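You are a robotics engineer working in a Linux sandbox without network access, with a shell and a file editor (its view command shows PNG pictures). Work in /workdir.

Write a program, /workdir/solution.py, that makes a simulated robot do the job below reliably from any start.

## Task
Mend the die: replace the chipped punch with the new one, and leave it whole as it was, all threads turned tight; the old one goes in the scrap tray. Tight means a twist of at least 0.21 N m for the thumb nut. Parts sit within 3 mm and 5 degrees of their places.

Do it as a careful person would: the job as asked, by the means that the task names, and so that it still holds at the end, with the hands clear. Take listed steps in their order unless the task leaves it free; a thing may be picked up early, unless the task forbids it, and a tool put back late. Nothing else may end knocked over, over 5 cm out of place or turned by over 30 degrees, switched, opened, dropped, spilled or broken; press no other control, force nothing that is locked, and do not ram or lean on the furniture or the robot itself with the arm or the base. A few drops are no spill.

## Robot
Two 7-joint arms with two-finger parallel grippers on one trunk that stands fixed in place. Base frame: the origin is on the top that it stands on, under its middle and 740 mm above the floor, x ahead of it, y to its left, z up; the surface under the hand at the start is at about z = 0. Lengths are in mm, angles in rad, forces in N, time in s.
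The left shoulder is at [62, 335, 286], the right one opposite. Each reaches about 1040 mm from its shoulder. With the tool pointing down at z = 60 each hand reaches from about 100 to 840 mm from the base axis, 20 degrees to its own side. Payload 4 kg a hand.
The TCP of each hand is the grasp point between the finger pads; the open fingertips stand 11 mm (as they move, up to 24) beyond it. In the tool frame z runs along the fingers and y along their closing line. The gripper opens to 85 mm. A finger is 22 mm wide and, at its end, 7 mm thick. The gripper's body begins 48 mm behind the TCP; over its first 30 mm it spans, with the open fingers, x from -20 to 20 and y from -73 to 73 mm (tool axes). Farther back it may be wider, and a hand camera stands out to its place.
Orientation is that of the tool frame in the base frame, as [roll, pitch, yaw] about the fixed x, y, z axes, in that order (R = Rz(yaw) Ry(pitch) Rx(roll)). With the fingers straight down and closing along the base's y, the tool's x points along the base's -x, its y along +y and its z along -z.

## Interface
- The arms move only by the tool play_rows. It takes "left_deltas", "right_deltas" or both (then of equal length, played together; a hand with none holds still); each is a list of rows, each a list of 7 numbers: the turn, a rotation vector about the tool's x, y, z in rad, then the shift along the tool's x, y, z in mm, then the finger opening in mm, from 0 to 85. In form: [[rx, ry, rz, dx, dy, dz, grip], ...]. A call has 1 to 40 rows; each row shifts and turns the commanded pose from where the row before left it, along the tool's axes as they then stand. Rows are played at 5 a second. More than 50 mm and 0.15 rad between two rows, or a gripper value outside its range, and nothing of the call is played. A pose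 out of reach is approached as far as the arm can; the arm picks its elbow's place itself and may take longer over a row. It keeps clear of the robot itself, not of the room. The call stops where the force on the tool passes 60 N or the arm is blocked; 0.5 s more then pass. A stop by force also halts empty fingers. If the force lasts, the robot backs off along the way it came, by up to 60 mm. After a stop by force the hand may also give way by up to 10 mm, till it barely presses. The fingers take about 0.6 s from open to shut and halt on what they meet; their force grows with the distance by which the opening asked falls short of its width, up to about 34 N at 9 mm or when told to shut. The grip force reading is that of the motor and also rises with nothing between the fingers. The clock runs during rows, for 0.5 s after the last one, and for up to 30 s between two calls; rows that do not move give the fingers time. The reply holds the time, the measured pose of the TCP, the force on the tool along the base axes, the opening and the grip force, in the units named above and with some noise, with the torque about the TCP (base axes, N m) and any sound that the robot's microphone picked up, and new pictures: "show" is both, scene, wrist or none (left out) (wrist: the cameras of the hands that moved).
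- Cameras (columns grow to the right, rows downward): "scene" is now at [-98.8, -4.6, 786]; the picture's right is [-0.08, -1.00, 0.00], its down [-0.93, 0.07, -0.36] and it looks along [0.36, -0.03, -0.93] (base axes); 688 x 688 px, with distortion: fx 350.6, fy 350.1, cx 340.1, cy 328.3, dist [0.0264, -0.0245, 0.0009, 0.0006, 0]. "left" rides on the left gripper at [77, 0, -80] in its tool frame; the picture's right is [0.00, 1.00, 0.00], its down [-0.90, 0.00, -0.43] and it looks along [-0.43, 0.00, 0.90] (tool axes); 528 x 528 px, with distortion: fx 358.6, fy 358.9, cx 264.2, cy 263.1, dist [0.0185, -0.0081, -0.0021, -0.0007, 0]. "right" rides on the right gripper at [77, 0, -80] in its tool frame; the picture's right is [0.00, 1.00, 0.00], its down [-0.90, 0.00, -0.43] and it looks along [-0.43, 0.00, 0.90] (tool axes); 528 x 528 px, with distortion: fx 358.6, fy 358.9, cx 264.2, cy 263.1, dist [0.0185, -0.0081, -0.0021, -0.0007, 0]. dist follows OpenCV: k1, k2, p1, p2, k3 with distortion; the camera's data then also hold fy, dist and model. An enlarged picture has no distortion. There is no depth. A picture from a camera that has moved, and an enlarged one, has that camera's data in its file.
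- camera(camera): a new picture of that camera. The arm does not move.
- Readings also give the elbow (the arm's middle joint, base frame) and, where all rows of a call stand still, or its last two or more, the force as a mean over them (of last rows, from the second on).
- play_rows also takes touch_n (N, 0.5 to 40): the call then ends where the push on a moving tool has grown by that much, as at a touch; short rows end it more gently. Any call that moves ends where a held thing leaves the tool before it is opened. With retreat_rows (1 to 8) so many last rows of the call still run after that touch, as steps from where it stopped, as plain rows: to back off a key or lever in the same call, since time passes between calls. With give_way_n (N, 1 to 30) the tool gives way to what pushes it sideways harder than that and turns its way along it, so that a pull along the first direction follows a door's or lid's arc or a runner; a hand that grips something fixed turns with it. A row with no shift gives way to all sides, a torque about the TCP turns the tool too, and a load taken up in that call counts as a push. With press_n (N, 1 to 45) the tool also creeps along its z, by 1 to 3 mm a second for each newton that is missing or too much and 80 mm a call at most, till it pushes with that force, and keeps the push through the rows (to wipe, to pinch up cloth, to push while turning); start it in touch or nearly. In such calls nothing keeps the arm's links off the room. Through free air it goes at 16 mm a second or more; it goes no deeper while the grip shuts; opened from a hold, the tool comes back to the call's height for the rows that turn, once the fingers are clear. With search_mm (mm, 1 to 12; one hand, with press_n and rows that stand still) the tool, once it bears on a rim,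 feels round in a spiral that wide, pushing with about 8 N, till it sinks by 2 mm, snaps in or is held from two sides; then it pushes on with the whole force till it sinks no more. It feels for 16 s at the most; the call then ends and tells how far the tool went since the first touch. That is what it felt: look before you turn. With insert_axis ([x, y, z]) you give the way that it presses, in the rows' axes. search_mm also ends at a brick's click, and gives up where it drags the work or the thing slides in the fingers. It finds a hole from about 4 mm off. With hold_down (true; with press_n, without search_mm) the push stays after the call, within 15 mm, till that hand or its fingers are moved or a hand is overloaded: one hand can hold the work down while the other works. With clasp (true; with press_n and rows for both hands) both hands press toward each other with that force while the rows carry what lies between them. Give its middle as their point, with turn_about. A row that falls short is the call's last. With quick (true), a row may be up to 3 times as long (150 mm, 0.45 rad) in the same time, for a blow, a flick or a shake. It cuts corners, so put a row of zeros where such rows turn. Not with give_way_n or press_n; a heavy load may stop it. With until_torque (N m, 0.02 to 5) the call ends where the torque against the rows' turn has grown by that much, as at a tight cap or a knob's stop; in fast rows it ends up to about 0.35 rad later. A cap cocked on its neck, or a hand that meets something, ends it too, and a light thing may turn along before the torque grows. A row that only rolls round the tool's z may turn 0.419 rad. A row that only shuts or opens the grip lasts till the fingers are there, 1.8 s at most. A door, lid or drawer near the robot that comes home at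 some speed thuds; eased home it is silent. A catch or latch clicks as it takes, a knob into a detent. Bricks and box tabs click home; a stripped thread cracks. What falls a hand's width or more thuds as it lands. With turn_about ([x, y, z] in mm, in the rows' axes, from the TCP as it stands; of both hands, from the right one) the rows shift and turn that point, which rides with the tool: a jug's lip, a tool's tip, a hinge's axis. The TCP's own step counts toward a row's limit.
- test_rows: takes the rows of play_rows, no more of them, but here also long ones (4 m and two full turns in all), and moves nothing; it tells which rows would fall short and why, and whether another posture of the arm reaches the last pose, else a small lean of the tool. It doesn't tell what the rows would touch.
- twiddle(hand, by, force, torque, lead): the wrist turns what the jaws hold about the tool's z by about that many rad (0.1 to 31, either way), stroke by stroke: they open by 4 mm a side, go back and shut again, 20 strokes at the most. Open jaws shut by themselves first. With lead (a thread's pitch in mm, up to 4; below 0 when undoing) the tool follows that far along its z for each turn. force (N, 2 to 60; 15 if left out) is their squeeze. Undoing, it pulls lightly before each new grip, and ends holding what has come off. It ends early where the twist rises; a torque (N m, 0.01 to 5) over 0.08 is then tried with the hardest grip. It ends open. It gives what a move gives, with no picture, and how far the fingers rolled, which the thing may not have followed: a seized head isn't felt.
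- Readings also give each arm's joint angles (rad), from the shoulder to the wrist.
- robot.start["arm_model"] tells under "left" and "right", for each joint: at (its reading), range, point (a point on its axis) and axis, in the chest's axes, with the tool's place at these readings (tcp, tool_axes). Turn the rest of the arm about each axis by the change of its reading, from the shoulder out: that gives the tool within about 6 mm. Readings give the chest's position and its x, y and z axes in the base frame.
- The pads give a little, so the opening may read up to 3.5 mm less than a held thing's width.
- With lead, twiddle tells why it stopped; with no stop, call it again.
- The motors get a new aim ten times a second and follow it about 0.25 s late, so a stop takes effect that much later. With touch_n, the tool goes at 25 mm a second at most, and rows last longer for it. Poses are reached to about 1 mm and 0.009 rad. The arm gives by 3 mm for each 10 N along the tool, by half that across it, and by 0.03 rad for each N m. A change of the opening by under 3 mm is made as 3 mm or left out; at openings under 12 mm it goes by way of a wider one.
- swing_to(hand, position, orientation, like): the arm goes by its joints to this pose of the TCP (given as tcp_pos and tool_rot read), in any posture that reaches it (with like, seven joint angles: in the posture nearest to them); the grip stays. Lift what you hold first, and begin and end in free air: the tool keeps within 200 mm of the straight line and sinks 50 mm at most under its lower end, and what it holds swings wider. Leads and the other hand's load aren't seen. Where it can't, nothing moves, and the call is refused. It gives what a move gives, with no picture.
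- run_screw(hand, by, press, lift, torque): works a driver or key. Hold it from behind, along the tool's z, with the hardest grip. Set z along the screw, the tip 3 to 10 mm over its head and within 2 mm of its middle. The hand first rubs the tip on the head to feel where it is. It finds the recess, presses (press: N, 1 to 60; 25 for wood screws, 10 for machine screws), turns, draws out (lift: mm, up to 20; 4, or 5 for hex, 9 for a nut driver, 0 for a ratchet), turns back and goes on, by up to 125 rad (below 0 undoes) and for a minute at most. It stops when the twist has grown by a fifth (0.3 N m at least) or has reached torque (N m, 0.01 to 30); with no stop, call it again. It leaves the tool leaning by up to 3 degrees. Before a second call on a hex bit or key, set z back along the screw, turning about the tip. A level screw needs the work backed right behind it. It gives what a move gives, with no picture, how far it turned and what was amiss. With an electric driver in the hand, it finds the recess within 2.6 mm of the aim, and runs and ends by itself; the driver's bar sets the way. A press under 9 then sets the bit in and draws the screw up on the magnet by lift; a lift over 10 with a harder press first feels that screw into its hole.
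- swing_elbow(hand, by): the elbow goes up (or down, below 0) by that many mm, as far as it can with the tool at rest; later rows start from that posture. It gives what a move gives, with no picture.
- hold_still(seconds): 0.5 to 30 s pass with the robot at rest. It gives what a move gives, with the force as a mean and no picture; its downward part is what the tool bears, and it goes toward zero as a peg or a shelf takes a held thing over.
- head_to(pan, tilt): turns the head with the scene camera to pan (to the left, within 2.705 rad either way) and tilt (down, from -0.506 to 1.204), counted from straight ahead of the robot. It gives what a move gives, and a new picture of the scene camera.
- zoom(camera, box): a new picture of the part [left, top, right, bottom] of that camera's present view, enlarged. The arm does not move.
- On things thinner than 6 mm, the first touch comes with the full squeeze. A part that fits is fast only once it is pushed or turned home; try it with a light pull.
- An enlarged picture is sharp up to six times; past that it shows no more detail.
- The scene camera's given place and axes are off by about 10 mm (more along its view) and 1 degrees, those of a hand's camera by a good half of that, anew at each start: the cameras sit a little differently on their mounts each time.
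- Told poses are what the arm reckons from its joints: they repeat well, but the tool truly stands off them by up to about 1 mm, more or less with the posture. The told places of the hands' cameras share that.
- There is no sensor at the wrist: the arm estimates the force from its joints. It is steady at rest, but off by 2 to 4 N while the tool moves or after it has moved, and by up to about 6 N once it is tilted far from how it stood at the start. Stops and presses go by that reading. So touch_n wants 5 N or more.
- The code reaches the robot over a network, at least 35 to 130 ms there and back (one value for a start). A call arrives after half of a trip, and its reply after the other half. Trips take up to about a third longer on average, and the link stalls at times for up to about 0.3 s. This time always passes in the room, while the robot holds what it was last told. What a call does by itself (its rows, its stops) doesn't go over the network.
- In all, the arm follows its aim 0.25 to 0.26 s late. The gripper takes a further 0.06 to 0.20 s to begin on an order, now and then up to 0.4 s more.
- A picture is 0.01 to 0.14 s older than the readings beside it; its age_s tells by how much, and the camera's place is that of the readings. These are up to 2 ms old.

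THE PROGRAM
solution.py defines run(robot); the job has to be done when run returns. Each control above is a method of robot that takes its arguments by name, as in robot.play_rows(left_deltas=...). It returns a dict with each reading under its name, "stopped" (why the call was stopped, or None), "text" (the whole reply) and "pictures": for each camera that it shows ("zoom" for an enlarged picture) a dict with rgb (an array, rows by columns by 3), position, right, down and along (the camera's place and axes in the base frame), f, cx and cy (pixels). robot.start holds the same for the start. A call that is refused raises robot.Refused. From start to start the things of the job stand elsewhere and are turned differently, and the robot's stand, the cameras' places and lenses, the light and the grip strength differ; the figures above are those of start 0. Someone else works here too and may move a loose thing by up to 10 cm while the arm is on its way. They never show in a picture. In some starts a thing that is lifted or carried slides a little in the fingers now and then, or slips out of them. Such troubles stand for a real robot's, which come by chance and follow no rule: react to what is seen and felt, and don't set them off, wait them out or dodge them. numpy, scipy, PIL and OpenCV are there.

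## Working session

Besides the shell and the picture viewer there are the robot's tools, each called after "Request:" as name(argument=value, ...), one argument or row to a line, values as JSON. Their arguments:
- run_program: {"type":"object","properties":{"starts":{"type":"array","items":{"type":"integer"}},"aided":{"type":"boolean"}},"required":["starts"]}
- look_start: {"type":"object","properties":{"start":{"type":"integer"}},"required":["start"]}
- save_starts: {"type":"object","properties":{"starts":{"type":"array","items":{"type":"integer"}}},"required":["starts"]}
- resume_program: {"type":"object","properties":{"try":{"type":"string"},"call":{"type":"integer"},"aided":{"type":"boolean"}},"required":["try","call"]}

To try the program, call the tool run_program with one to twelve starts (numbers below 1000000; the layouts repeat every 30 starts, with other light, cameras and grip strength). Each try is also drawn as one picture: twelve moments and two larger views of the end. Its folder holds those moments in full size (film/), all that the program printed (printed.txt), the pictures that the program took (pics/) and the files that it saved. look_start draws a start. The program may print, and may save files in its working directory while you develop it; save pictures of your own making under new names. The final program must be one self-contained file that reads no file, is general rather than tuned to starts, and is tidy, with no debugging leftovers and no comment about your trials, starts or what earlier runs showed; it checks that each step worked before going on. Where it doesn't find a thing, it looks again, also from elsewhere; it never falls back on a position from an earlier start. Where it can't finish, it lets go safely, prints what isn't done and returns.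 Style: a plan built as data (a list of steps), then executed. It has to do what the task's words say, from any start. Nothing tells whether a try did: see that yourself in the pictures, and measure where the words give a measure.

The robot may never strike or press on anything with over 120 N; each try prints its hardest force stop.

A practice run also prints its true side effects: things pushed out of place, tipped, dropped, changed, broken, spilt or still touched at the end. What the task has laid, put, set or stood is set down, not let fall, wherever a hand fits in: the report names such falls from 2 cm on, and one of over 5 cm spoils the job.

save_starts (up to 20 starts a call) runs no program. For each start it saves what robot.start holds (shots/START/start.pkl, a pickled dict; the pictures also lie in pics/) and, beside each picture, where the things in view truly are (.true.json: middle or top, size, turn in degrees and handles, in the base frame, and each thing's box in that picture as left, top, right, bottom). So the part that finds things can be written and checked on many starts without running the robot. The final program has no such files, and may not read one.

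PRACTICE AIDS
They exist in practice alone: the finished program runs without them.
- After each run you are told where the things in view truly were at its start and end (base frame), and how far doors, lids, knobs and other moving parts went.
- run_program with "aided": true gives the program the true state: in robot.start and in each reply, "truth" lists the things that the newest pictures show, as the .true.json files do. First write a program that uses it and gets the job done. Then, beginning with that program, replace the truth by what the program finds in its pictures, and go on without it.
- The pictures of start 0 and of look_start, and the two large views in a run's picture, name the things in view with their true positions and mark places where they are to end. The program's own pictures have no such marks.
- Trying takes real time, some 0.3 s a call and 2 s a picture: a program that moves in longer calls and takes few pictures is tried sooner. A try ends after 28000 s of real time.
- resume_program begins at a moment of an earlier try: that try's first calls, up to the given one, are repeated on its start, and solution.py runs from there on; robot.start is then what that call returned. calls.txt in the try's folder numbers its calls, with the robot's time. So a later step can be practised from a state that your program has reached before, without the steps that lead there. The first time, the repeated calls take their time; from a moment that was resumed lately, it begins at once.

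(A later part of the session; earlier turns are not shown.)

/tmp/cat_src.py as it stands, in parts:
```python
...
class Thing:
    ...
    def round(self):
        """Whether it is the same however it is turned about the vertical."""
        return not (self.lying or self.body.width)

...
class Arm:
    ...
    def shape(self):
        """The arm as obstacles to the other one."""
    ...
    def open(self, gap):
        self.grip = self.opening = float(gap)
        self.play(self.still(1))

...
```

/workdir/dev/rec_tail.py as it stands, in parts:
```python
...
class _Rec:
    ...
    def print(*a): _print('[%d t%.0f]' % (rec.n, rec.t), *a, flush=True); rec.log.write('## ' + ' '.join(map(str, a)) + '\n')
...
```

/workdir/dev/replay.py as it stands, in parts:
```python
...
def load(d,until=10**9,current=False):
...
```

Request:
run_program(
  starts=[275,276,277,278,279,280,281,282,283,284,285,286],
)

```text
start 275: the program ran to its end; ended at 1405 s after 894 calls; force stops 0; side effects: none; picture: runs/032_start275/film.png
truly, at the start (base frame, mm): die base middle [190.0, 197.0, 57.0], turned -65.0 degrees; die spring middle [212.0, 150.0, 40.0], turned -65.0 degrees; punch plate middle [190.0, 197.0, 65.0], turned -65.0 degrees; punch middle [149.0, -24.0, 22.0], turned 157.0 degrees; backing plate middle [190.0, 197.0, 79.0], turned -65.0 degrees; shank plate middle [190.0, 197.0, 106.0], turned -65.0 degrees; thumb nut middle [168.0, 245.0, 105.0], turned -65.0 degrees; thumb nut middle [212.0, 150.0, 105.0], turned -65.0 degrees; scrap tray top [35.0, -167.0, 4.0], turned -100.0 degrees; leaflet middle [463.0, 223.0, 133.0], turned -77.0 degrees
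truly, at the end (base frame, mm): die base middle [190.0, 198.0, 57.0], turned -65.0 degrees; punch plate middle [190.0, 198.0, 65.0], turned -65.0 degrees; backing plate middle [190.0, 197.0, 79.0], turned -65.0 degrees; shank plate middle [190.0, 197.0, 106.0], turned -65.0 degrees; thumb nut middle [168.0, 245.0, 105.0], turned -93.0 degrees; thumb nut middle [213.0, 151.0, 105.0], turned 5.0 degrees; chipped punch middle [34.0, -165.0, 26.0], turned 104.0 degrees; scrap tray top [35.0, -167.0, 4.0], turned -100.0 degrees
look round
take stock of the bench
find the scrap tray
find the new punch
unscrew the first nut
unscrew the second nut
lift off the shank plate
lift off the backing plate
put the chipped punch in the scrap tray
put in the new punch
put back the backing plate
put back the shank plate
screw the first nut on tight
the first nut holds a twist of 0.59 N m
screw the second nut on tight
the second nut holds a twist of 0.56 N m
take the hands away
The die is mended.

start 276: the program ran to its end; ended at 1312 s after 759 calls; force stops 0; side effects: none; picture: runs/032_start276/film.png
truly, at the start (base frame, mm): die base middle [153.0, 3.0, 57.0], turned -131.0 degrees; punch plate middle [153.0, 3.0, 65.0], turned -131.0 degrees; punch middle [163.0, -212.0, 22.0], turned 81.0 degrees; backing plate middle [153.0, 3.0, 79.0], turned -131.0 degrees; shank plate middle [153.0, 3.0, 106.0], turned -131.0 degrees; thumb nut middle [187.0, 42.0, 105.0], turned -131.0 degrees; thumb nut middle [119.0, -36.0, 105.0], turned -131.0 degrees; scrap tray top [278.0, -211.0, 4.0], turned -96.0 degrees; leaflet middle [482.0, -206.0, 133.0], turned -89.0 degrees; scrap tray middle [278.0, -211.0, 13.0], turned -96.0 degrees
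truly, at the end (base frame, mm): die base middle [153.0, 3.0, 57.0], turned -132.0 degrees; die spring middle [188.0, 42.0, 40.0], turned -132.0 degrees; punch plate middle [153.0, 3.0, 65.0], turned -132.0 degrees; backing plate middle [153.0, 3.0, 79.0], turned -131.0 degrees; shank plate middle [153.0, 4.0, 106.0], turned -132.0 degrees; thumb nut middle [188.0, 42.0, 105.0], turned -78.0 degrees; thumb nut middle [119.0, -36.0, 105.0], turned 23.0 degrees; chipped punch middle [280.0, -214.0, 26.0], turned -63.0 degrees; scrap tray top [278.0, -211.0, 4.0], turned -96.0 degrees
look round
take stock of the bench
find the scrap tray
find the new punch
unscrew the first nut
unscrew the second nut
lift off the shank plate
lift off the backing plate
put the chipped punch in the scrap tray
put in the new punch
put back the backing plate
put back the shank plate
screw the first nut on tight
the first nut holds a twist of 0.54 N m
screw the second nut on tight
the second nut holds a twist of 0.45 N m
take the hands away
The die is mended.

start 277: the program ran to its end; ended at 1664 s after 1103 calls; force stops 0; side effects: none; picture: runs/032_start277/film.png
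truly, at the start (base frame, mm): die base middle [219.0, -276.0, 57.0], turned -4.0 degrees; punch plate middle [219.0, -276.0, 65.0], turned -4.0 degrees; backing plate middle [219.0, -276.0, 79.0], turned -4.0 degrees; shank plate middle [219.0, -276.0, 106.0], turned -4.0 degrees; thumb nut middle [168.0, -272.0, 105.0], turned -4.0 degrees; thumb nut middle [271.0, -280.0, 105.0], turned -4.0 degrees; scrap tray top [341.0, -588.0, 4.0], turned -43.0 degrees; leaflet middle [508.0, -89.0, 133.0], turned -62.0 degrees; scrap tray middle [341.0, -588.0, 13.0], turned -43.0 degrees
truly, at the end (base frame, mm): die base middle [219.0, -276.0, 57.0], turned -4.0 degrees; die spring middle [168.0, -272.0, 40.0], turned -5.0 degrees; punch plate middle [219.0, -276.0, 65.0], turned -5.0 degrees; backing plate middle [219.0, -276.0, 79.0], turned -5.0 degrees; shank plate middle [219.0, -276.0, 106.0], turned -4.0 degrees; thumb nut middle [168.0, -272.0, 105.0], turned -35.0 degrees; thumb nut middle [271.0, -280.0, 105.0], turned 71.0 degrees; chipped punch middle [342.0, -590.0, 26.0], turned -48.0 degrees; scrap tray top [341.0, -588.0, 4.0], turned -43.0 degrees
look round
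take stock of the bench
find the scrap tray
find the new punch
unscrew the first nut
unscrew the second nut
lift off the shank plate
lift off the backing plate
put the chipped punch in the scrap tray
put in the new punch
put back the backing plate
put back the shank plate
screw the first nut on tight
the first nut holds a twist of 0.62 N m
screw the second nut on tight
the second nut holds a twist of 0.44 N m
take the hands away
The die is mended.

start 278: the program ran to its end; ended at 1331 s after 807 calls; force stops 0; side effects: none; picture: runs/032_start278/film.png
truly, at the start (base frame, mm): die base middle [212.0, 5.0, 57.0], turned -108.0 degrees; die spring middle [196.0, -45.0, 40.0], turned -108.0 degrees; punch plate middle [212.0, 5.0, 65.0], turned -108.0 degrees; punch middle [230.0, -176.0, 22.0], turned 70.0 degrees; backing plate middle [212.0, 5.0, 79.0], turned -108.0 degrees; shank plate middle [212.0, 5.0, 106.0], turned -108.0 degrees; thumb nut middle [229.0, 54.0, 105.0], turned -108.0 degrees; thumb nut middle [196.0, -45.0, 105.0], turned -108.0 degrees; scrap tray top [63.0, -135.0, 4.0], turned 103.0 degrees; leaflet middle [493.0, -80.0, 133.0], turned -104.0 degrees
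truly, at the end (base frame, mm): die base middle [212.0, 5.0, 57.0], turned -108.0 degrees; die spring middle [196.0, -44.0, 40.0], turned -108.0 degrees; punch plate middle [212.0, 5.0, 65.0], turned -108.0 degrees; backing plate middle [213.0, 5.0, 79.0], turned -108.0 degrees; shank plate middle [212.0, 5.0, 106.0], turned -108.0 degrees; thumb nut middle [229.0, 54.0, 105.0], turned -56.0 degrees; thumb nut middle [196.0, -44.0, 105.0], turned -12.0 degrees; chipped punch middle [63.0, -139.0, 26.0], turned -96.0 degrees; scrap tray top [63.0, -135.0, 4.0], turned 103.0 degrees
look round
take stock of the bench
find the scrap tray
find the new punch
unscrew the first nut
unscrew the second nut
lift off the shank plate
lift off the backing plate
put the chipped punch in the scrap tray
put in the new punch
put back the backing plate
put back the shank plate
screw the first nut on tight
the first nut holds a twist of 0.63 N m
screw the second nut on tight
the second nut holds a twist of 0.54 N m
take the hands away
The die is mended.

start 279: the program ran to its end; ended at 1465 s after 851 calls; force stops 0; side effects: none; picture: runs/032_start279/film.png
truly, at the start (base frame, mm): die base middle [224.0, -207.0, 57.0], turned -27.0 degrees; die spring middle [178.0, -183.0, 40.0], turned -27.0 degrees; die spring middle [271.0, -231.0, 40.0], turned -27.0 degrees; punch plate middle [224.0, -207.0, 65.0], turned -27.0 degrees; punch middle [145.0, -333.0, 22.0], turned 30.0 degrees; backing plate middle [224.0, -207.0, 79.0], turned -27.0 degrees; shank plate middle [224.0, -207.0, 106.0], turned -27.0 degrees; thumb nut middle [178.0, -183.0, 105.0], turned -27.0 degrees; thumb nut middle [271.0, -231.0, 105.0], turned -27.0 degrees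; scrap tray top [509.0, -480.0, 4.0], turned -27.0 degrees; leaflet middle [329.0, -11.0, 133.0], turned -37.0 degrees; scrap tray middle [509.0, -480.0, 13.0], turned -27.0 degrees
truly, at the end (base frame, mm): die base middle [224.0, -207.0, 57.0], turned -27.0 degrees; die spring middle [178.0, -183.0, 40.0], turned -27.0 degrees; punch plate middle [224.0, -207.0, 65.0], turned -27.0 degrees; backing plate middle [224.0, -207.0, 79.0], turned -27.0 degrees; shank plate middle [224.0, -207.0, 106.0], turned -28.0 degrees; thumb nut middle [178.0, -183.0, 105.0], turned 46.0 degrees; thumb nut middle [271.0, -231.0, 105.0], turned 35.0 degrees; chipped punch middle [511.0, -480.0, 26.0], turned -9.0 degrees; scrap tray top [509.0, -480.0, 4.0], turned -27.0 degrees; leaflet middle [329.0, -11.0, 133.0], turned -37.0 degrees
look round
take stock of the bench
find the scrap tray
find the new punch
unscrew the first nut
unscrew the second nut
lift off the shank plate
  the shank plate does not go down
  the shank plate does not go down
lift off the backing plate
put the chipped punch in the scrap tray
put in the new punch
  the new punch is not where it was
put back the backing plate
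put back the shank plate
screw the first nut on tight
the first nut holds a twist of 0.46 N m
screw the second nut on tight
the second nut holds a twist of 0.50 N m
take the hands away
The die is mended.

start 280: the program ran to its end; ended at 1329 s after 792 calls; force stops 0; side effects: none; picture: runs/032_start280/film.png
truly, at the start (base frame, mm): die base middle [231.0, -240.0, 57.0], turned -49.0 degrees; die spring middle [197.0, -201.0, 40.0], turned -49.0 degrees; die spring middle [265.0, -279.0, 40.0], turned -49.0 degrees; punch plate middle [231.0, -240.0, 65.0], turned -49.0 degrees; punch middle [483.0, -276.0, 22.0], turned 105.0 degrees; backing plate middle [231.0, -240.0, 79.0], turned -49.0 degrees; shank plate middle [231.0, -240.0, 106.0], turned -49.0 degrees; thumb nut middle [197.0, -201.0, 105.0], turned -49.0 degrees; thumb nut middle [265.0, -279.0, 105.0], turned -49.0 degrees; scrap tray top [259.0, -501.0, 4.0], turned -11.0 degrees; leaflet middle [396.0, 46.0, 133.0], turned -53.0 degrees; scrap tray middle [259.0, -501.0, 13.0], turned -11.0 degrees
truly, at the end (base frame, mm): die base middle [231.0, -240.0, 57.0], turned -49.0 degrees; die spring middle [197.0, -201.0, 40.0], turned -49.0 degrees; punch plate middle [231.0, -240.0, 65.0], turned -49.0 degrees; punch middle [231.0, -240.0, 62.0], turned 55.0 degrees; backing plate middle [231.0, -240.0, 79.0], turned -49.0 degrees; shank plate middle [231.0, -240.0, 106.0], turned -49.0 degrees; thumb nut middle [197.0, -200.0, 105.0], turned 0.0 degrees; thumb nut middle [265.0, -279.0, 105.0], turned 16.0 degrees; chipped punch middle [260.0, -501.0, 26.0], turned -45.0 degrees; scrap tray top [259.0, -501.0, 4.0], turned -11.0 degrees; leaflet middle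 [396.0, 46.0, 133.0], turned -53.0 degrees
look round
take stock of the bench
find the scrap tray
find the new punch
unscrew the first nut
unscrew the second nut
lift off the shank plate
lift off the backing plate
put the chipped punch in the scrap tray
put in the new punch
put back the backing plate
put back the shank plate
screw the first nut on tight
the first nut holds a twist of 0.63 N m
screw the second nut on tight
the second nut holds a twist of 0.64 N m
take the hands away
The die is mended.

start 281: the program ran to its end; ended at 1490 s after 884 calls; force stops 0; side effects: none; picture: runs/032_start281/film.png
truly, at the start (base frame, mm): die base middle [124.0, -71.0, 57.0], turned 96.0 degrees; punch plate middle [124.0, -71.0, 65.0], turned 96.0 degrees; punch middle [62.0, 50.0, 22.0], turned -178.0 degrees; backing plate middle [124.0, -71.0, 79.0], turned 96.0 degrees; shank plate middle [124.0, -71.0, 106.0], turned 96.0 degrees; thumb nut middle [129.0, -122.0, 105.0], turned 96.0 degrees; thumb nut middle [119.0, -19.0, 105.0], turned 96.0 degrees; scrap tray top [188.0, 144.0, 4.0], turned 159.0 degrees; scrap tray middle [188.0, 144.0, 13.0], turned 159.0 degrees
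truly, at the end (base frame, mm): die base middle [122.0, -70.0, 57.0], turned 95.0 degrees; die spring middle [127.0, -122.0, 40.0], turned 95.0 degrees; punch plate middle [123.0, -70.0, 65.0], turned 95.0 degrees; backing plate middle [123.0, -70.0, 79.0], turned 95.0 degrees; shank plate middle [122.0, -70.0, 106.0], turned 95.0 degrees; thumb nut middle [127.0, -122.0, 105.0], turned 169.0 degrees; thumb nut middle [118.0, -19.0, 105.0], turned 156.0 degrees; chipped punch middle [190.0, 142.0, 26.0], turned 135.0 degrees; scrap tray top [188.0, 144.0, 4.0], turned 159.0 degrees
look round
take stock of the bench
find the scrap tray
find the new punch
unscrew the first nut
  the left arm was stopped: stopped in row 2 (left hand): the held thing left the tool; the commanded pose is now the measured one
unscrew the second nut
lift off the shank plate
  the shank plate has slipped out of the fingers
lift off the backing plate
put the chipped punch in the scrap tray
put in the new punch
put back the backing plate
put back the shank plate
screw the first nut on tight
the first nut holds a twist of 0.42 N m
screw the second nut on tight
the second nut holds a twist of 0.74 N m
take the hands away
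The die is mended.

start 282: the program ran to its end; ended at 1502 s after 866 calls; force stops 0; side effects: none; picture: runs/032_start282/film.png
truly, at the start (base frame, mm): die base middle [326.0, -227.0, 57.0], turned -67.0 degrees; die spring middle [347.0, -275.0, 40.0], turned -67.0 degrees; punch plate middle [326.0, -227.0, 65.0], turned -67.0 degrees; punch middle [171.0, -267.0, 22.0], turned -69.0 degrees; backing plate middle [326.0, -227.0, 79.0], turned -67.0 degrees; shank plate middle [326.0, -227.0, 106.0], turned -67.0 degrees; thumb nut middle [305.0, -179.0, 105.0], turned -67.0 degrees; thumb nut middle [347.0, -275.0, 105.0], turned -67.0 degrees; scrap tray top [390.0, -541.0, 4.0], turned -31.0 degrees; leaflet middle [367.0, 23.0, 133.0], turned -46.0 degrees; scrap tray middle [390.0, -541.0, 13.0], turned -31.0 degrees
truly, at the end (base frame, mm): die base middle [326.0, -227.0, 57.0], turned -67.0 degrees; die spring middle [305.0, -179.0, 40.0], turned -67.0 degrees; die spring middle [346.0, -275.0, 40.0], turned -67.0 degrees; punch plate middle [326.0, -227.0, 65.0], turned -67.0 degrees; backing plate middle [326.0, -227.0, 79.0], turned -67.0 degrees; shank plate middle [326.0, -228.0, 106.0], turned -67.0 degrees; thumb nut middle [305.0, -179.0, 105.0], turned -45.0 degrees; thumb nut middle [346.0, -275.0, 105.0], turned 0.0 degrees; chipped punch middle [391.0, -543.0, 26.0], turned -37.0 degrees; scrap tray top [390.0, -541.0, 4.0], turned -31.0 degrees; leaflet middle [368.0, 24.0, 133.0], turned -46.0 degrees
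look round
take stock of the bench
find the scrap tray
find the new punch
unscrew the first nut
  the right arm was stopped: stopped in row 2 (right hand): the held thing left the tool; the commanded pose is now the measured one
unscrew the second nut
lift off the shank plate
lift off the backing plate
put the chipped punch in the scrap tray
put in the new punch
put back the backing plate
  the backing plate has moved
put back the shank plate
screw the first nut on tight
  the first nut has moved
the first nut holds a twist of 0.36 N m
screw the second nut on tight
the second nut holds a twist of 0.44 N m
take the hands away
The die is mended.

start 283: the program ran to its end; ended at 1430 s after 817 calls; force stops 0; side effects: none; picture: runs/032_start283/film.png
truly, at the start (base frame, mm): die base middle [231.0, -60.0, 57.0], turned 98.0 degrees; punch plate middle [231.0, -60.0, 65.0], turned 98.0 degrees; punch middle [66.0, -126.0, 22.0], turned -57.0 degrees; backing plate middle [231.0, -60.0, 79.0], turned 98.0 degrees; shank plate middle [231.0, -60.0, 106.0], turned 98.0 degrees; thumb nut middle [238.0, -112.0, 105.0], turned 98.0 degrees; thumb nut middle [224.0, -9.0, 105.0], turned 98.0 degrees; scrap tray top [129.0, 176.0, 4.0], turned 79.0 degrees; scrap tray middle [129.0, 176.0, 13.0], turned 79.0 degrees
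truly, at the end (base frame, mm): die base middle [231.0, -60.0, 57.0], turned 97.0 degrees; punch plate middle [231.0, -60.0, 65.0], turned 98.0 degrees; backing plate middle [231.0, -60.0, 79.0], turned 98.0 degrees; shank plate middle [231.0, -60.0, 106.0], turned 98.0 degrees; thumb nut middle [238.0, -112.0, 105.0], turned 170.0 degrees; thumb nut middle [224.0, -9.0, 105.0], turned 124.0 degrees; chipped punch middle [129.0, 179.0, 26.0], turned 87.0 degrees; scrap tray top [129.0, 176.0, 4.0], turned 79.0 degrees
look round
take stock of the bench
find the scrap tray
find the new punch
unscrew the first nut
unscrew the second nut
lift off the shank plate
lift off the backing plate
put the chipped punch in the scrap tray
put in the new punch
put back the backing plate
put back the shank plate
screw the first nut on tight
the first nut holds a twist of 0.42 N m
screw the second nut on tight
the second nut holds a twist of 0.61 N m
take the hands away
The die is mended.

start 284: the program ran to its end; ended at 1560 s after 1031 calls; force stops 0; side effects: none; picture: runs/032_start284/film.png
truly, at the start (base frame, mm): die base middle [21.0, -149.0, 57.0], turned 98.0 degrees; punch plate middle [21.0, -149.0, 65.0], turned 98.0 degrees; punch middle [-14.0, 156.0, 6.0], turned -55.0 degrees; backing plate middle [21.0, -149.0, 79.0], turned 98.0 degrees; shank plate middle [21.0, -149.0, 106.0], turned 98.0 degrees; thumb nut middle [29.0, -200.0, 105.0], turned 98.0 degrees; thumb nut middle [14.0, -97.0, 105.0], turned 98.0 degrees; scrap tray top [185.0, -70.0, 4.0], turned -96.0 degrees
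truly, at the end (base frame, mm): die base middle [22.0, -149.0, 57.0], turned 98.0 degrees; punch plate middle [21.0, -149.0, 65.0], turned 98.0 degrees; backing plate middle [22.0, -149.0, 79.0], turned 98.0 degrees; shank plate middle [21.0, -148.0, 106.0], turned 98.0 degrees; thumb nut middle [29.0, -200.0, 105.0], turned 58.0 degrees; thumb nut middle [14.0, -97.0, 105.0], turned -28.0 degrees; chipped punch middle [186.0, -71.0, 26.0], turned 107.0 degrees; scrap tray top [185.0, -70.0, 4.0], turned -96.0 degrees
look round
take stock of the bench
find the scrap tray
find the new punch
unscrew the first nut
unscrew the second nut
lift off the shank plate
lift off the backing plate
put the chipped punch in the scrap tray
put in the new punch
put back the backing plate
put back the shank plate
screw the first nut on tight
the first nut holds a twist of 0.48 N m
screw the second nut on tight
the second nut holds a twist of 0.62 N m
take the hands away
The die is mended.

start 285: the program ran to its end; ended at 1350 s after 802 calls; force stops 0; side effects: none; picture: runs/032_start285/film.png
truly, at the start (base frame, mm): die base middle [258.0, -113.0, 57.0], turned -45.0 degrees; punch plate middle [258.0, -113.0, 65.0], turned -45.0 degrees; punch middle [142.0, -237.0, 22.0], turned -178.0 degrees; backing plate middle [258.0, -113.0, 79.0], turned -45.0 degrees; shank plate middle [258.0, -113.0, 106.0], turned -45.0 degrees; thumb nut middle [222.0, -75.0, 105.0], turned -45.0 degrees; thumb nut middle [295.0, -150.0, 105.0], turned -45.0 degrees; scrap tray top [317.0, -496.0, 4.0], turned -12.0 degrees; leaflet middle [491.0, -110.0, 133.0], turned -46.0 degrees; scrap tray middle [317.0, -496.0, 13.0], turned -12.0 degrees
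truly, at the end (base frame, mm): die base middle [258.0, -113.0, 57.0], turned -46.0 degrees; punch plate middle [258.0, -113.0, 65.0], turned -45.0 degrees; backing plate middle [258.0, -113.0, 79.0], turned -46.0 degrees; shank plate middle [258.0, -113.0, 106.0], turned -45.0 degrees; thumb nut middle [221.0, -76.0, 105.0], turned -14.0 degrees; thumb nut middle [294.0, -150.0, 105.0], turned -17.0 degrees; chipped punch middle [320.0, -497.0, 26.0], turned 121.0 degrees; scrap tray top [317.0, -496.0, 4.0], turned -12.0 degrees
look round
take stock of the bench
find the scrap tray
find the new punch
unscrew the first nut
unscrew the second nut
lift off the shank plate
lift off the backing plate
put the chipped punch in the scrap tray
put in the new punch
put back the backing plate
put back the shank plate
  the left arm was stopped: stopped in row 4 (left hand): the held thing left the tool; the commanded pose is now the measured one
screw the first nut on tight
the first nut holds a twist of 0.40 N m
screw the second nut on tight
the second nut holds a twist of 0.46 N m
take the hands away
The die is mended.

start 286: the program ran to its end; ended at 1386 s after 820 calls; force stops 0; side effects: none; picture: runs/032_start286/film.png
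truly, at the start (base frame, mm): die base middle [174.0, -187.0, 57.0], turned -8.0 degrees; punch plate middle [174.0, -187.0, 65.0], turned -8.0 degrees; punch middle [312.0, -421.0, 22.0], turned 166.0 degrees; backing plate middle [174.0, -187.0, 79.0], turned -8.0 degrees; shank plate middle [174.0, -187.0, 106.0], turned -8.0 degrees; thumb nut middle [122.0, -179.0, 105.0], turned -8.0 degrees; thumb nut middle [225.0, -194.0, 105.0], turned -8.0 degrees; scrap tray top [434.0, -520.0, 4.0], turned -44.0 degrees; leaflet middle [478.0, -94.0, 133.0], turned -36.0 degrees; scrap tray middle [434.0, -520.0, 13.0], turned -44.0 degrees
truly, at the end (base frame, mm): die base middle [174.0, -187.0, 57.0], turned -8.0 degrees; die spring middle [123.0, -180.0, 40.0], turned -8.0 degrees; die spring middle [226.0, -195.0, 40.0], turned -8.0 degrees; punch plate middle [174.0, -187.0, 65.0], turned -8.0 degrees; backing plate middle [174.0, -187.0, 79.0], turned -8.0 degrees; shank plate middle [174.0, -187.0, 106.0], turned -8.0 degrees; thumb nut middle [123.0, -180.0, 105.0], turned 81.0 degrees; thumb nut middle [226.0, -195.0, 105.0], turned 71.0 degrees; chipped punch middle [436.0, -522.0, 26.0], turned -39.0 degrees; scrap tray top [434.0, -520.0, 4.0], turned -44.0 degrees; leaflet middle [478.0, -94.0, 133.0], turned -36.0 degrees
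look round
take stock of the bench
find the scrap tray
find the new punch
unscrew the first nut
unscrew the second nut
lift off the shank plate
  the shank plate does not go down
lift off the backing plate
put the chipped punch in the scrap tray
put in the new punch
put back the backing plate
put back the shank plate
screw the first nut on tight
the first nut holds a twist of 0.48 N m
screw the second nut on tight
the second nut holds a twist of 0.43 N m
take the hands away
The die is mended.
```

```bash
cd /workdir; ls runs/032_start279; ls runs/032_start279/film; ls runs/032_start279/pics | wc -l; head -5 runs/032_start279/calls.txt | cut -c1-200
```

```text
calls.txt
film
film.png
pics
printed.txt
solution.py
00_0s.png
01_38s.png
02_108s.png
03_159s.png
04_221s.png
05_351s.png
06_491s.png
07_769s.png
08_903s.png
09_1055s.png
10_1302s.png
11_1465s.png
320
1 1.5 s head_to
2 1.6 s zoom
3 9.3 s swing_to
4 12.5 s swing_to
5 15.6 s swing_to
```

View /workdir/runs/032_start279/film.png

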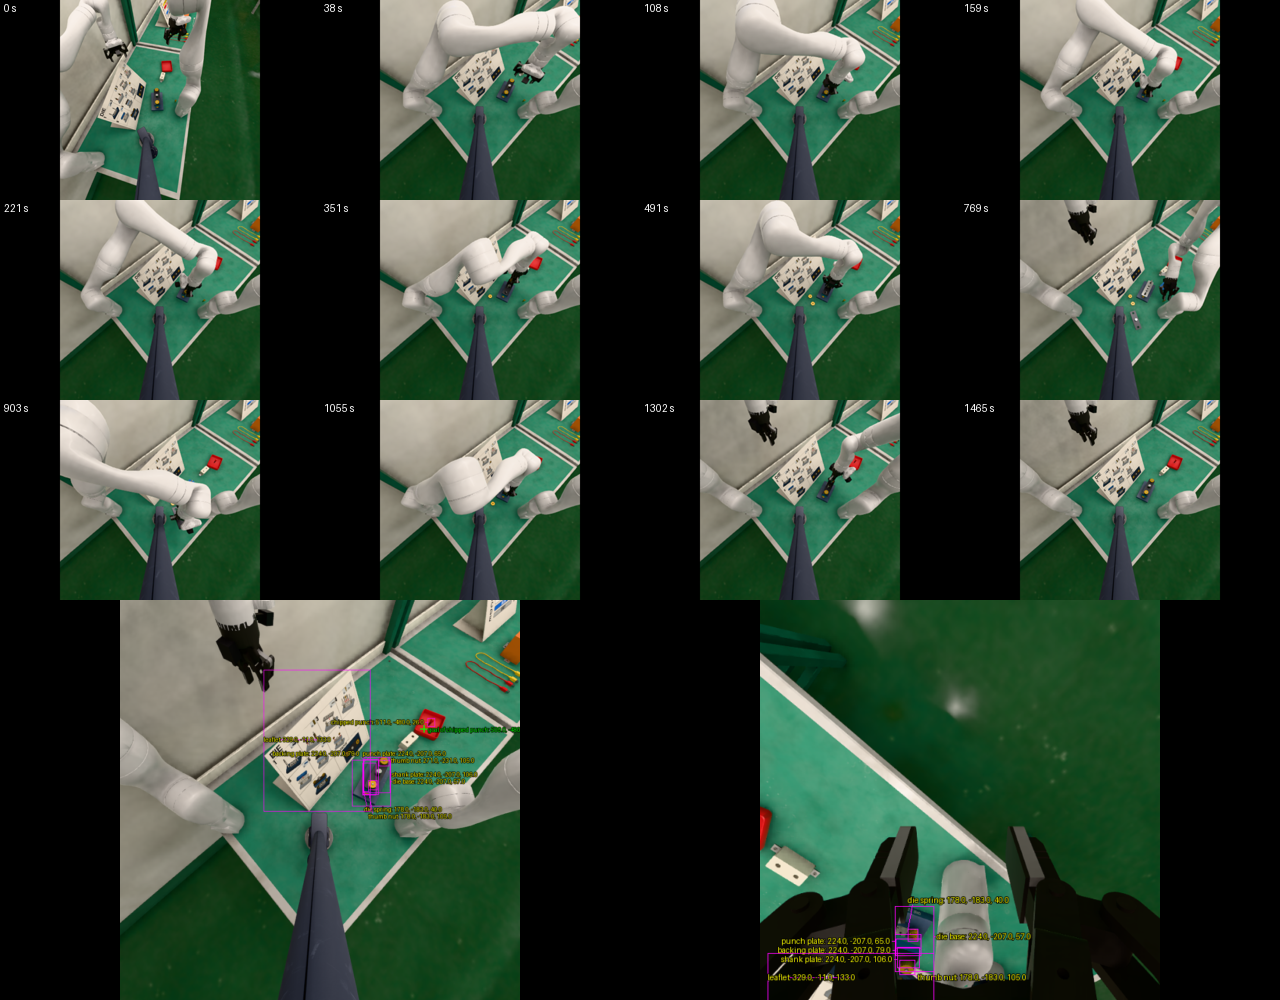

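```bash
cd /workdir; ls runs/032_start279/pics | head -6; ls runs/032_start279/pics | tail -3; f=$(ls runs/032_start279/pics/*.json | sed -n 60p); cat $f | head -c 700; echo; grep -c zoom runs/032_start279/calls.txt; sed -n 400,412p runs/032_start279/calls.txt
```

```text
000_left.json
000_left.png
000_right.json
000_right.png
000_scene.json
000_scene.png
888_zoom.png
907_zoom.json
907_zoom.png
{"position": [291.1, -241.6, 243.6], "right": [-0.4615, -0.8871, -0.0014], "down": [-0.8024, 0.4168, 0.4272], "along": [-0.3784, 0.1983, -0.9042], "f": 437.6, "cx": 271.6, "cy": 217.9, "age_s": 0.034}
156
400 728.6 s play_rows
401 729.5 s play_rows
402 732.0 s play_rows
403 733.2 s play_rows
404 734.9 s play_rows
405 735.0 s zoom
406 737.0 s play_rows
407 739.4 s swing_to
408 741.7 s swing_to
409 741.7 s test_rows
410 742.9 s play_rows
411 746.5 s swing_to
412 749.1 s swing_to
```

```bash
cd /workdir; cat > dev/seat.py <<'E'
import sys,glob,json,numpy as np,cv2
dies={275:(190,197),276:(153,3),277:(219,-276),278:(212,5),279:(224,-207),280:(231,-240),281:(123,-70),282:(326,-227),283:(231,-60),284:(21,-149),285:(258,-113),286:(174,-187)}
tiles=[]
for s,(x,y) in dies.items():
    c=[]
    for f in sorted(glob.glob(f'runs/032_start{s}/pics/*_zoom.json'),key=lambda f:int(f.split('/')[-1].split('_')[0])):
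        j=json.load(open(f)); im=cv2.imread(f[:-4]+'png'); H,W=im.shape[:2]
        R=np.array([j['right'],j['down'],j['along']]); p=R@(np.array([x,y,66.])-j['position'])
        if p[2]<50: continue
        u=j['f']*p[0]/p[2]+j['cx']; v=j['f']*p[1]/p[2]+j['cy']; rad=W/2/j['f']*p[2]
        if abs(u-W/2)<.2*W and abs(v-H/2)<.2*H and rad<52: c.append((f,im))
    f,im=c[-1]; t=cv2.resize(im,(300,300),interpolation=cv2.INTER_AREA)
    cv2.putText(t,f'{s} {f.split("/")[-1][:-10]}',(4,18),0,.6,(0,255,255),2); tiles.append(t)
cv2.imwrite('/tmp/seat.png',np.vstack([np.hstack(tiles[i:i+4]) for i in range(0,12,4)]))
E
python3 dev/seat.py
```

```text
Traceback (most recent call last):
  File "/workdir/dev/seat.py", line 12, in <module>
    f,im=c[-1]; t=cv2.resize(im,(300,300),interpolation=cv2.INTER_AREA)
         ~^^^^
IndexError: list index out of range
```

View /tmp/seat.png

```text
The path /tmp/seat.png does not exist. Please provide a valid path.
```

```bash
cd /workdir; cat > /tmp/q.py <<'E'
import glob,json,numpy as np,cv2
s=275;x,y=190,197
for f in sorted(glob.glob(f'runs/032_start{s}/pics/*_zoom.json'),key=lambda f:int(f.split('/')[-1].split('_')[0])):
    j=json.load(open(f)); im=cv2.imread(f[:-4]+'png'); H,W=im.shape[:2]
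    R=np.array([j['right'],j['down'],j['along']]); p=R@(np.array([x,y,66.])-j['position'])
    u=j['f']*p[0]/p[2]+j['cx']; v=j['f']*p[1]/p[2]+j['cy']; rad=W/2/j['f']*p[2]
    if abs(u-W/2)<.25*W and abs(v-H/2)<.25*H and rad<90: print(f[-13:],W,H,round(u),round(v),round(rad))
E
python3 /tmp/q.py | tail -30
```

```text
224_zoom.json 528 528 373 247 61
421_zoom.json 528 528 233 264 60
423_zoom.json 528 528 235 258 63
432_zoom.json 528 528 235 138 74
471_zoom.json 528 528 230 179 76
477_zoom.json 528 528 232 263 62
589_zoom.json 528 528 393 284 59
598_zoom.json 528 528 383 283 60
605_zoom.json 528 528 390 281 59
612_zoom.json 528 528 382 285 60
622_zoom.json 528 528 388 283 59
633_zoom.json 528 528 388 289 59
641_zoom.json 528 528 390 292 59
651_zoom.json 528 528 386 287 59
659_zoom.json 528 528 389 295 58
667_zoom.json 528 528 391 293 58
682_zoom.json 528 528 391 295 58
698_zoom.json 528 528 390 299 58
713_zoom.json 528 528 389 301 58
730_zoom.json 528 528 396 298 58
748_zoom.json 528 528 391 302 57
828_zoom.json 528 528 144 360 53
830_zoom.json 528 528 143 343 54
```

```bash
cd /workdir; sed -i 's/abs(u-W\/2)<.2\*W and abs(v-H\/2)<.2\*H and rad<52/np.hypot(u-W\/2,v-H\/2)<.11*W and rad<72/' dev/seat.py; python3 dev/seat.py
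```

```text
(no output)
```

View /tmp/seat.png

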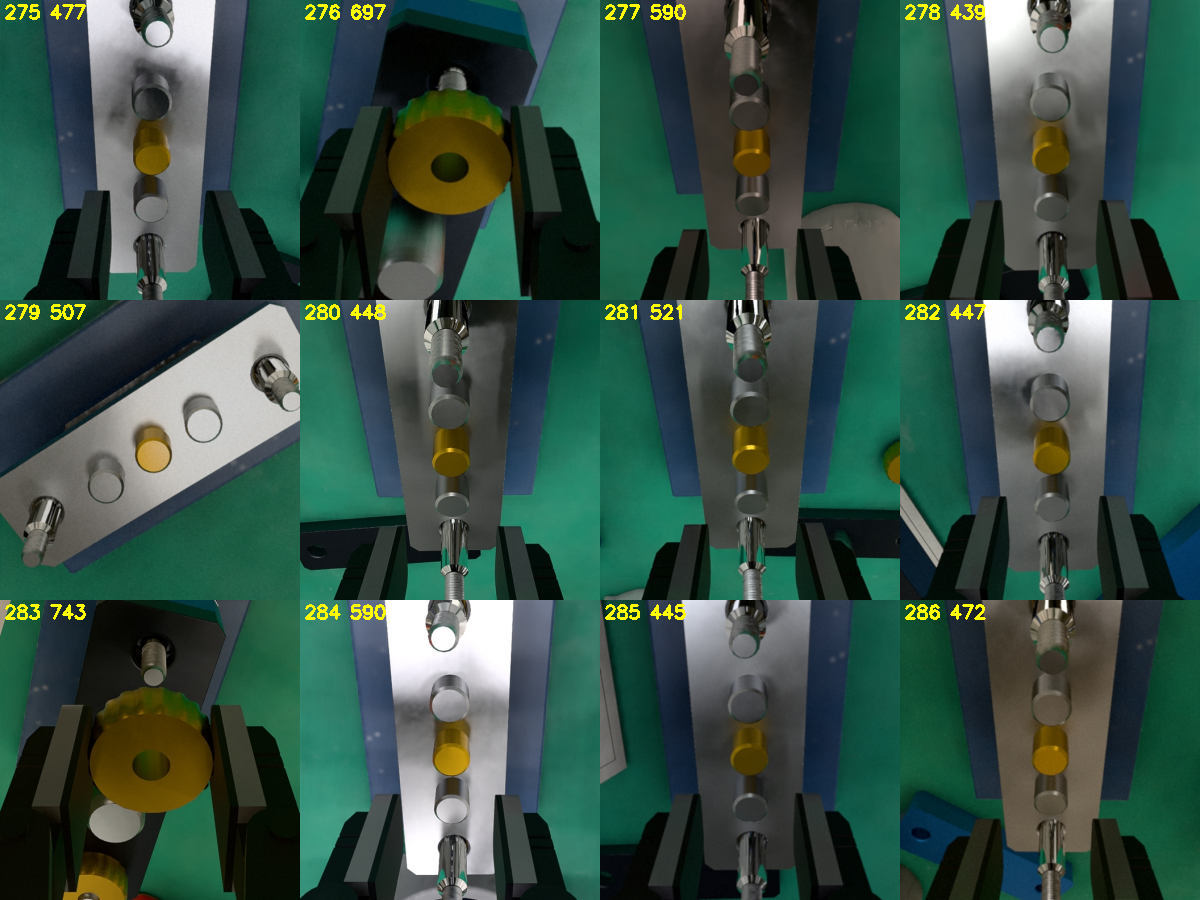

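```bash
cd /workdir; sed -e 's/^dies=.*/dies={276:(153,3),283:(231,-60)}/' -e "s/and rad<72/and rad<72 and int(f.split('\/')[-1].split('_')[0])<560/" -e 's/np.vstack(.*/np.hstack(tiles))/' dev/seat.py > /tmp/seat2.py; python3 /tmp/seat2.py; awk '{printf "%s:%s:%s ", $1,$2,substr($4,1,4)} NR%14==0{print ""}' runs/032_start279/calls.txt | sed -n 13,24p
```

```text
169:339.2:play 170:339.3:zoom 171:340.4:play 172:341.3:play 173:342.3:play 174:343.5:play 175:344.4:play 176:351.4:play 177:352.4:play 178:359.3:play 179:359.4:zoom 180:360.4:play 181:361.4:play 182:362.4:play 
183:364.0:play 184:365.0:play 185:372.0:play 186:373.7:play 187:374.6:play 188:375.8:play 189:382.6:play 190:382.6:zoom 191:383.6:play 192:385.6:play 193:387.3:play 194:394.2:play 195:395.9:play 196:397.7:play 
197:398.8:play 198:405.8:play 199:405.9:zoom 200:406.9:play 201:407.9:play 202:408.9:play 203:409.8:play 204:411.3:play 205:412.2:play 206:419.2:play 207:421.2:play 208:422.1:play 209:424.1:play 210:430.9:play 
211:431.0:zoom 212:432.0:play 213:433.2:play 214:434.3:play 215:441.3:play 216:443.2:play 217:444.8:play 218:444.9:zoom 219:446.3:play 220:451.3:swin 221:456.3:swin 222:456.4:test 223:457.6:play 224:457.6:zoom 
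225:458.1:zoom 226:464.3:play 227:464.3:zoom 228:465.4:play 229:466.4:play 230:467.4:play 231:468.3:play 232:470.7:play 233:471.8:play 234:473.6:play 235:473.7:zoom 236:475.9:play 237:477.5:play 238:481.8:swin 
239:481.9:test 240:481.9:zoom 241:482.2:zoom 242:483.7:play 243:483.8:zoom 244:484.9:play 245:485.8:play 246:486.8:play 247:487.8:play 248:491.1:play 249:492.3:play 250:493.3:play 251:495.2:play 252:498.2:play 
253:498.4:zoom 254:500.0:play 255:502.1:swin 256:505.7:swin 257:509.3:swin 258:511.8:swin 259:511.9:test 260:514.2:swin 261:514.3:test 262:514.3:zoom 263:516.8:swin 264:516.9:test 265:516.9:zoom 266:522.7:play 
267:522.8:zoom 268:524.0:play 269:526.0:play 270:527.1:play 271:527.2:zoom 272:528.4:play 273:529.4:play 274:531.4:play 275:532.5:play 276:537.9:play 277:538.1:zoom 278:540.6:swin 279:540.6:test 280:542.5:swin 
281:542.5:test 282:542.6:zoom 283:544.8:swin 284:544.8:test 285:544.9:zoom 286:551.0:play 287:551.1:zoom 288:552.3:play 289:554.5:play 290:555.7:play 291:555.8:zoom 292:556.9:play 293:557.9:play 294:558.9:play 
295:560.9:play 296:562.1:play 297:567.5:play 298:567.6:zoom 299:570.2:swin 300:570.2:test 301:572.4:swin 302:572.4:test 303:572.5:zoom 304:574.9:swin 305:575.0:test 306:575.1:zoom 307:581.3:play 308:581.3:zoom 
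309:582.5:play 310:583.5:play 311:584.5:play 312:585.4:play 313:587.8:play 314:588.8:play 315:590.6:play 316:590.6:zoom 317:593.8:play 318:595.2:play 319:599.4:swin 320:599.5:test 321:599.5:zoom 322:599.8:zoom 
323:602.3:play 324:602.3:zoom 325:603.4:play 326:606.2:play 327:607.9:play 328:608.9:play 329:610.8:play 330:615.0:play 331:615.3:zoom 332:616.5:play 333:621.5:swin 334:626.5:swin 335:626.6:test 336:628.3:swin 
```

View /tmp/seat.png

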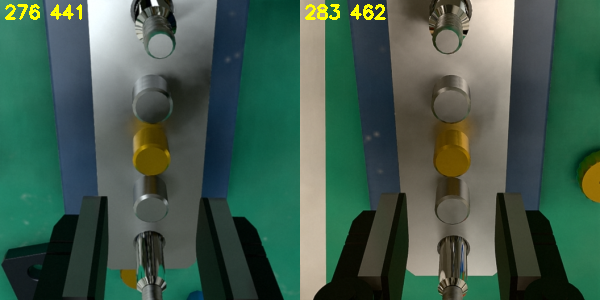

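```bash
cd /workdir; cat > dev/mont.py <<'E'
import sys,glob,json,numpy as np,cv2
run,a,b=sys.argv[1],int(sys.argv[2]),int(sys.argv[3])
fs=sorted(glob.glob(f'runs/{run}/pics/*_zoom.json'),key=lambda f:int(f.split('/')[-1].split('_')[0]))
calls=[int(l.split()[0]) for l in open(f'runs/{run}/calls.txt') if l.split()[-1]=='zoom']
print(len(fs),len(calls))
tiles=[]
for c,f in zip(calls,fs):
    if a<=c<=b:
        j=json.load(open(f)); print(c,f.split('/')[-1],j['position'],j['along'])
        t=cv2.resize(cv2.imread(f[:-4]+'png'),(300,300),interpolation=cv2.INTER_AREA)
        cv2.putText(t,str(c),(4,18),0,.6,(0,255,255),2); tiles.append(t)
while len(tiles)%5: tiles.append(np.zeros_like(tiles[0]))
cv2.imwrite('/tmp/mont.png',np.vstack([np.hstack(tiles[i:i+5]) for i in range(0,len(tiles),5)]))
E
python3 dev/mont.py 032_start279 240 316
```

```text
156 156
240 278_zoom.json [292.4, -240.9, 261.2] [-0.3859, 0.196, -0.9015]
241 279_zoom.json [292.4, -240.9, 261.3] [-0.3859, 0.1959, -0.9015]
243 281_zoom.json [292.5, -241.0, 244.7] [-0.3845, 0.1993, -0.9014]
253 292_zoom.json [291.1, -241.6, 243.6] [-0.3784, 0.1983, -0.9042]
262 301_zoom.json [42.1, -212.0, 270.4] [0.095, 0.0267, -0.9951]
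265 304_zoom.json [-73.1, -137.8, 260.7] [0.414, 0.1074, -0.904]
267 307_zoom.json [-70.6, -135.3, 139.7] [0.3773, 0.0966, -0.9211]
271 311_zoom.json [-70.5, -136.8, 141.0] [0.3616, 0.096, -0.9274]
277 317_zoom.json [-70.8, -137.5, 258.3] [0.369, 0.0994, -0.9242]
282 322_zoom.json [-100.8, -196.1, 269.2] [0.4154, -0.11, -0.903]
285 325_zoom.json [-69.9, -98.5, 274.1] [0.3633, -0.1004, -0.9263]
287 328_zoom.json [-67.5, -99.1, 140.8] [0.355, -0.1006, -0.9295]
291 332_zoom.json [-66.2, -99.0, 142.7] [0.347, -0.0925, -0.9333]
298 339_zoom.json [-69.1, -97.8, 257.0] [0.3759, -0.1079, -0.9204]
303 344_zoom.json [-99.7, -196.7, 270.9] [0.4146, -0.1083, -0.9036]
306 347_zoom.json [-74.2, -133.5, 272.9] [0.4013, 0.0945, -0.9111]
308 350_zoom.json [-73.8, -133.2, 141.2] [0.3933, 0.0955, -0.9144]
316 358_zoom.json [-72.9, -133.8, 176.2] [0.3863, 0.0929, -0.9177]
```

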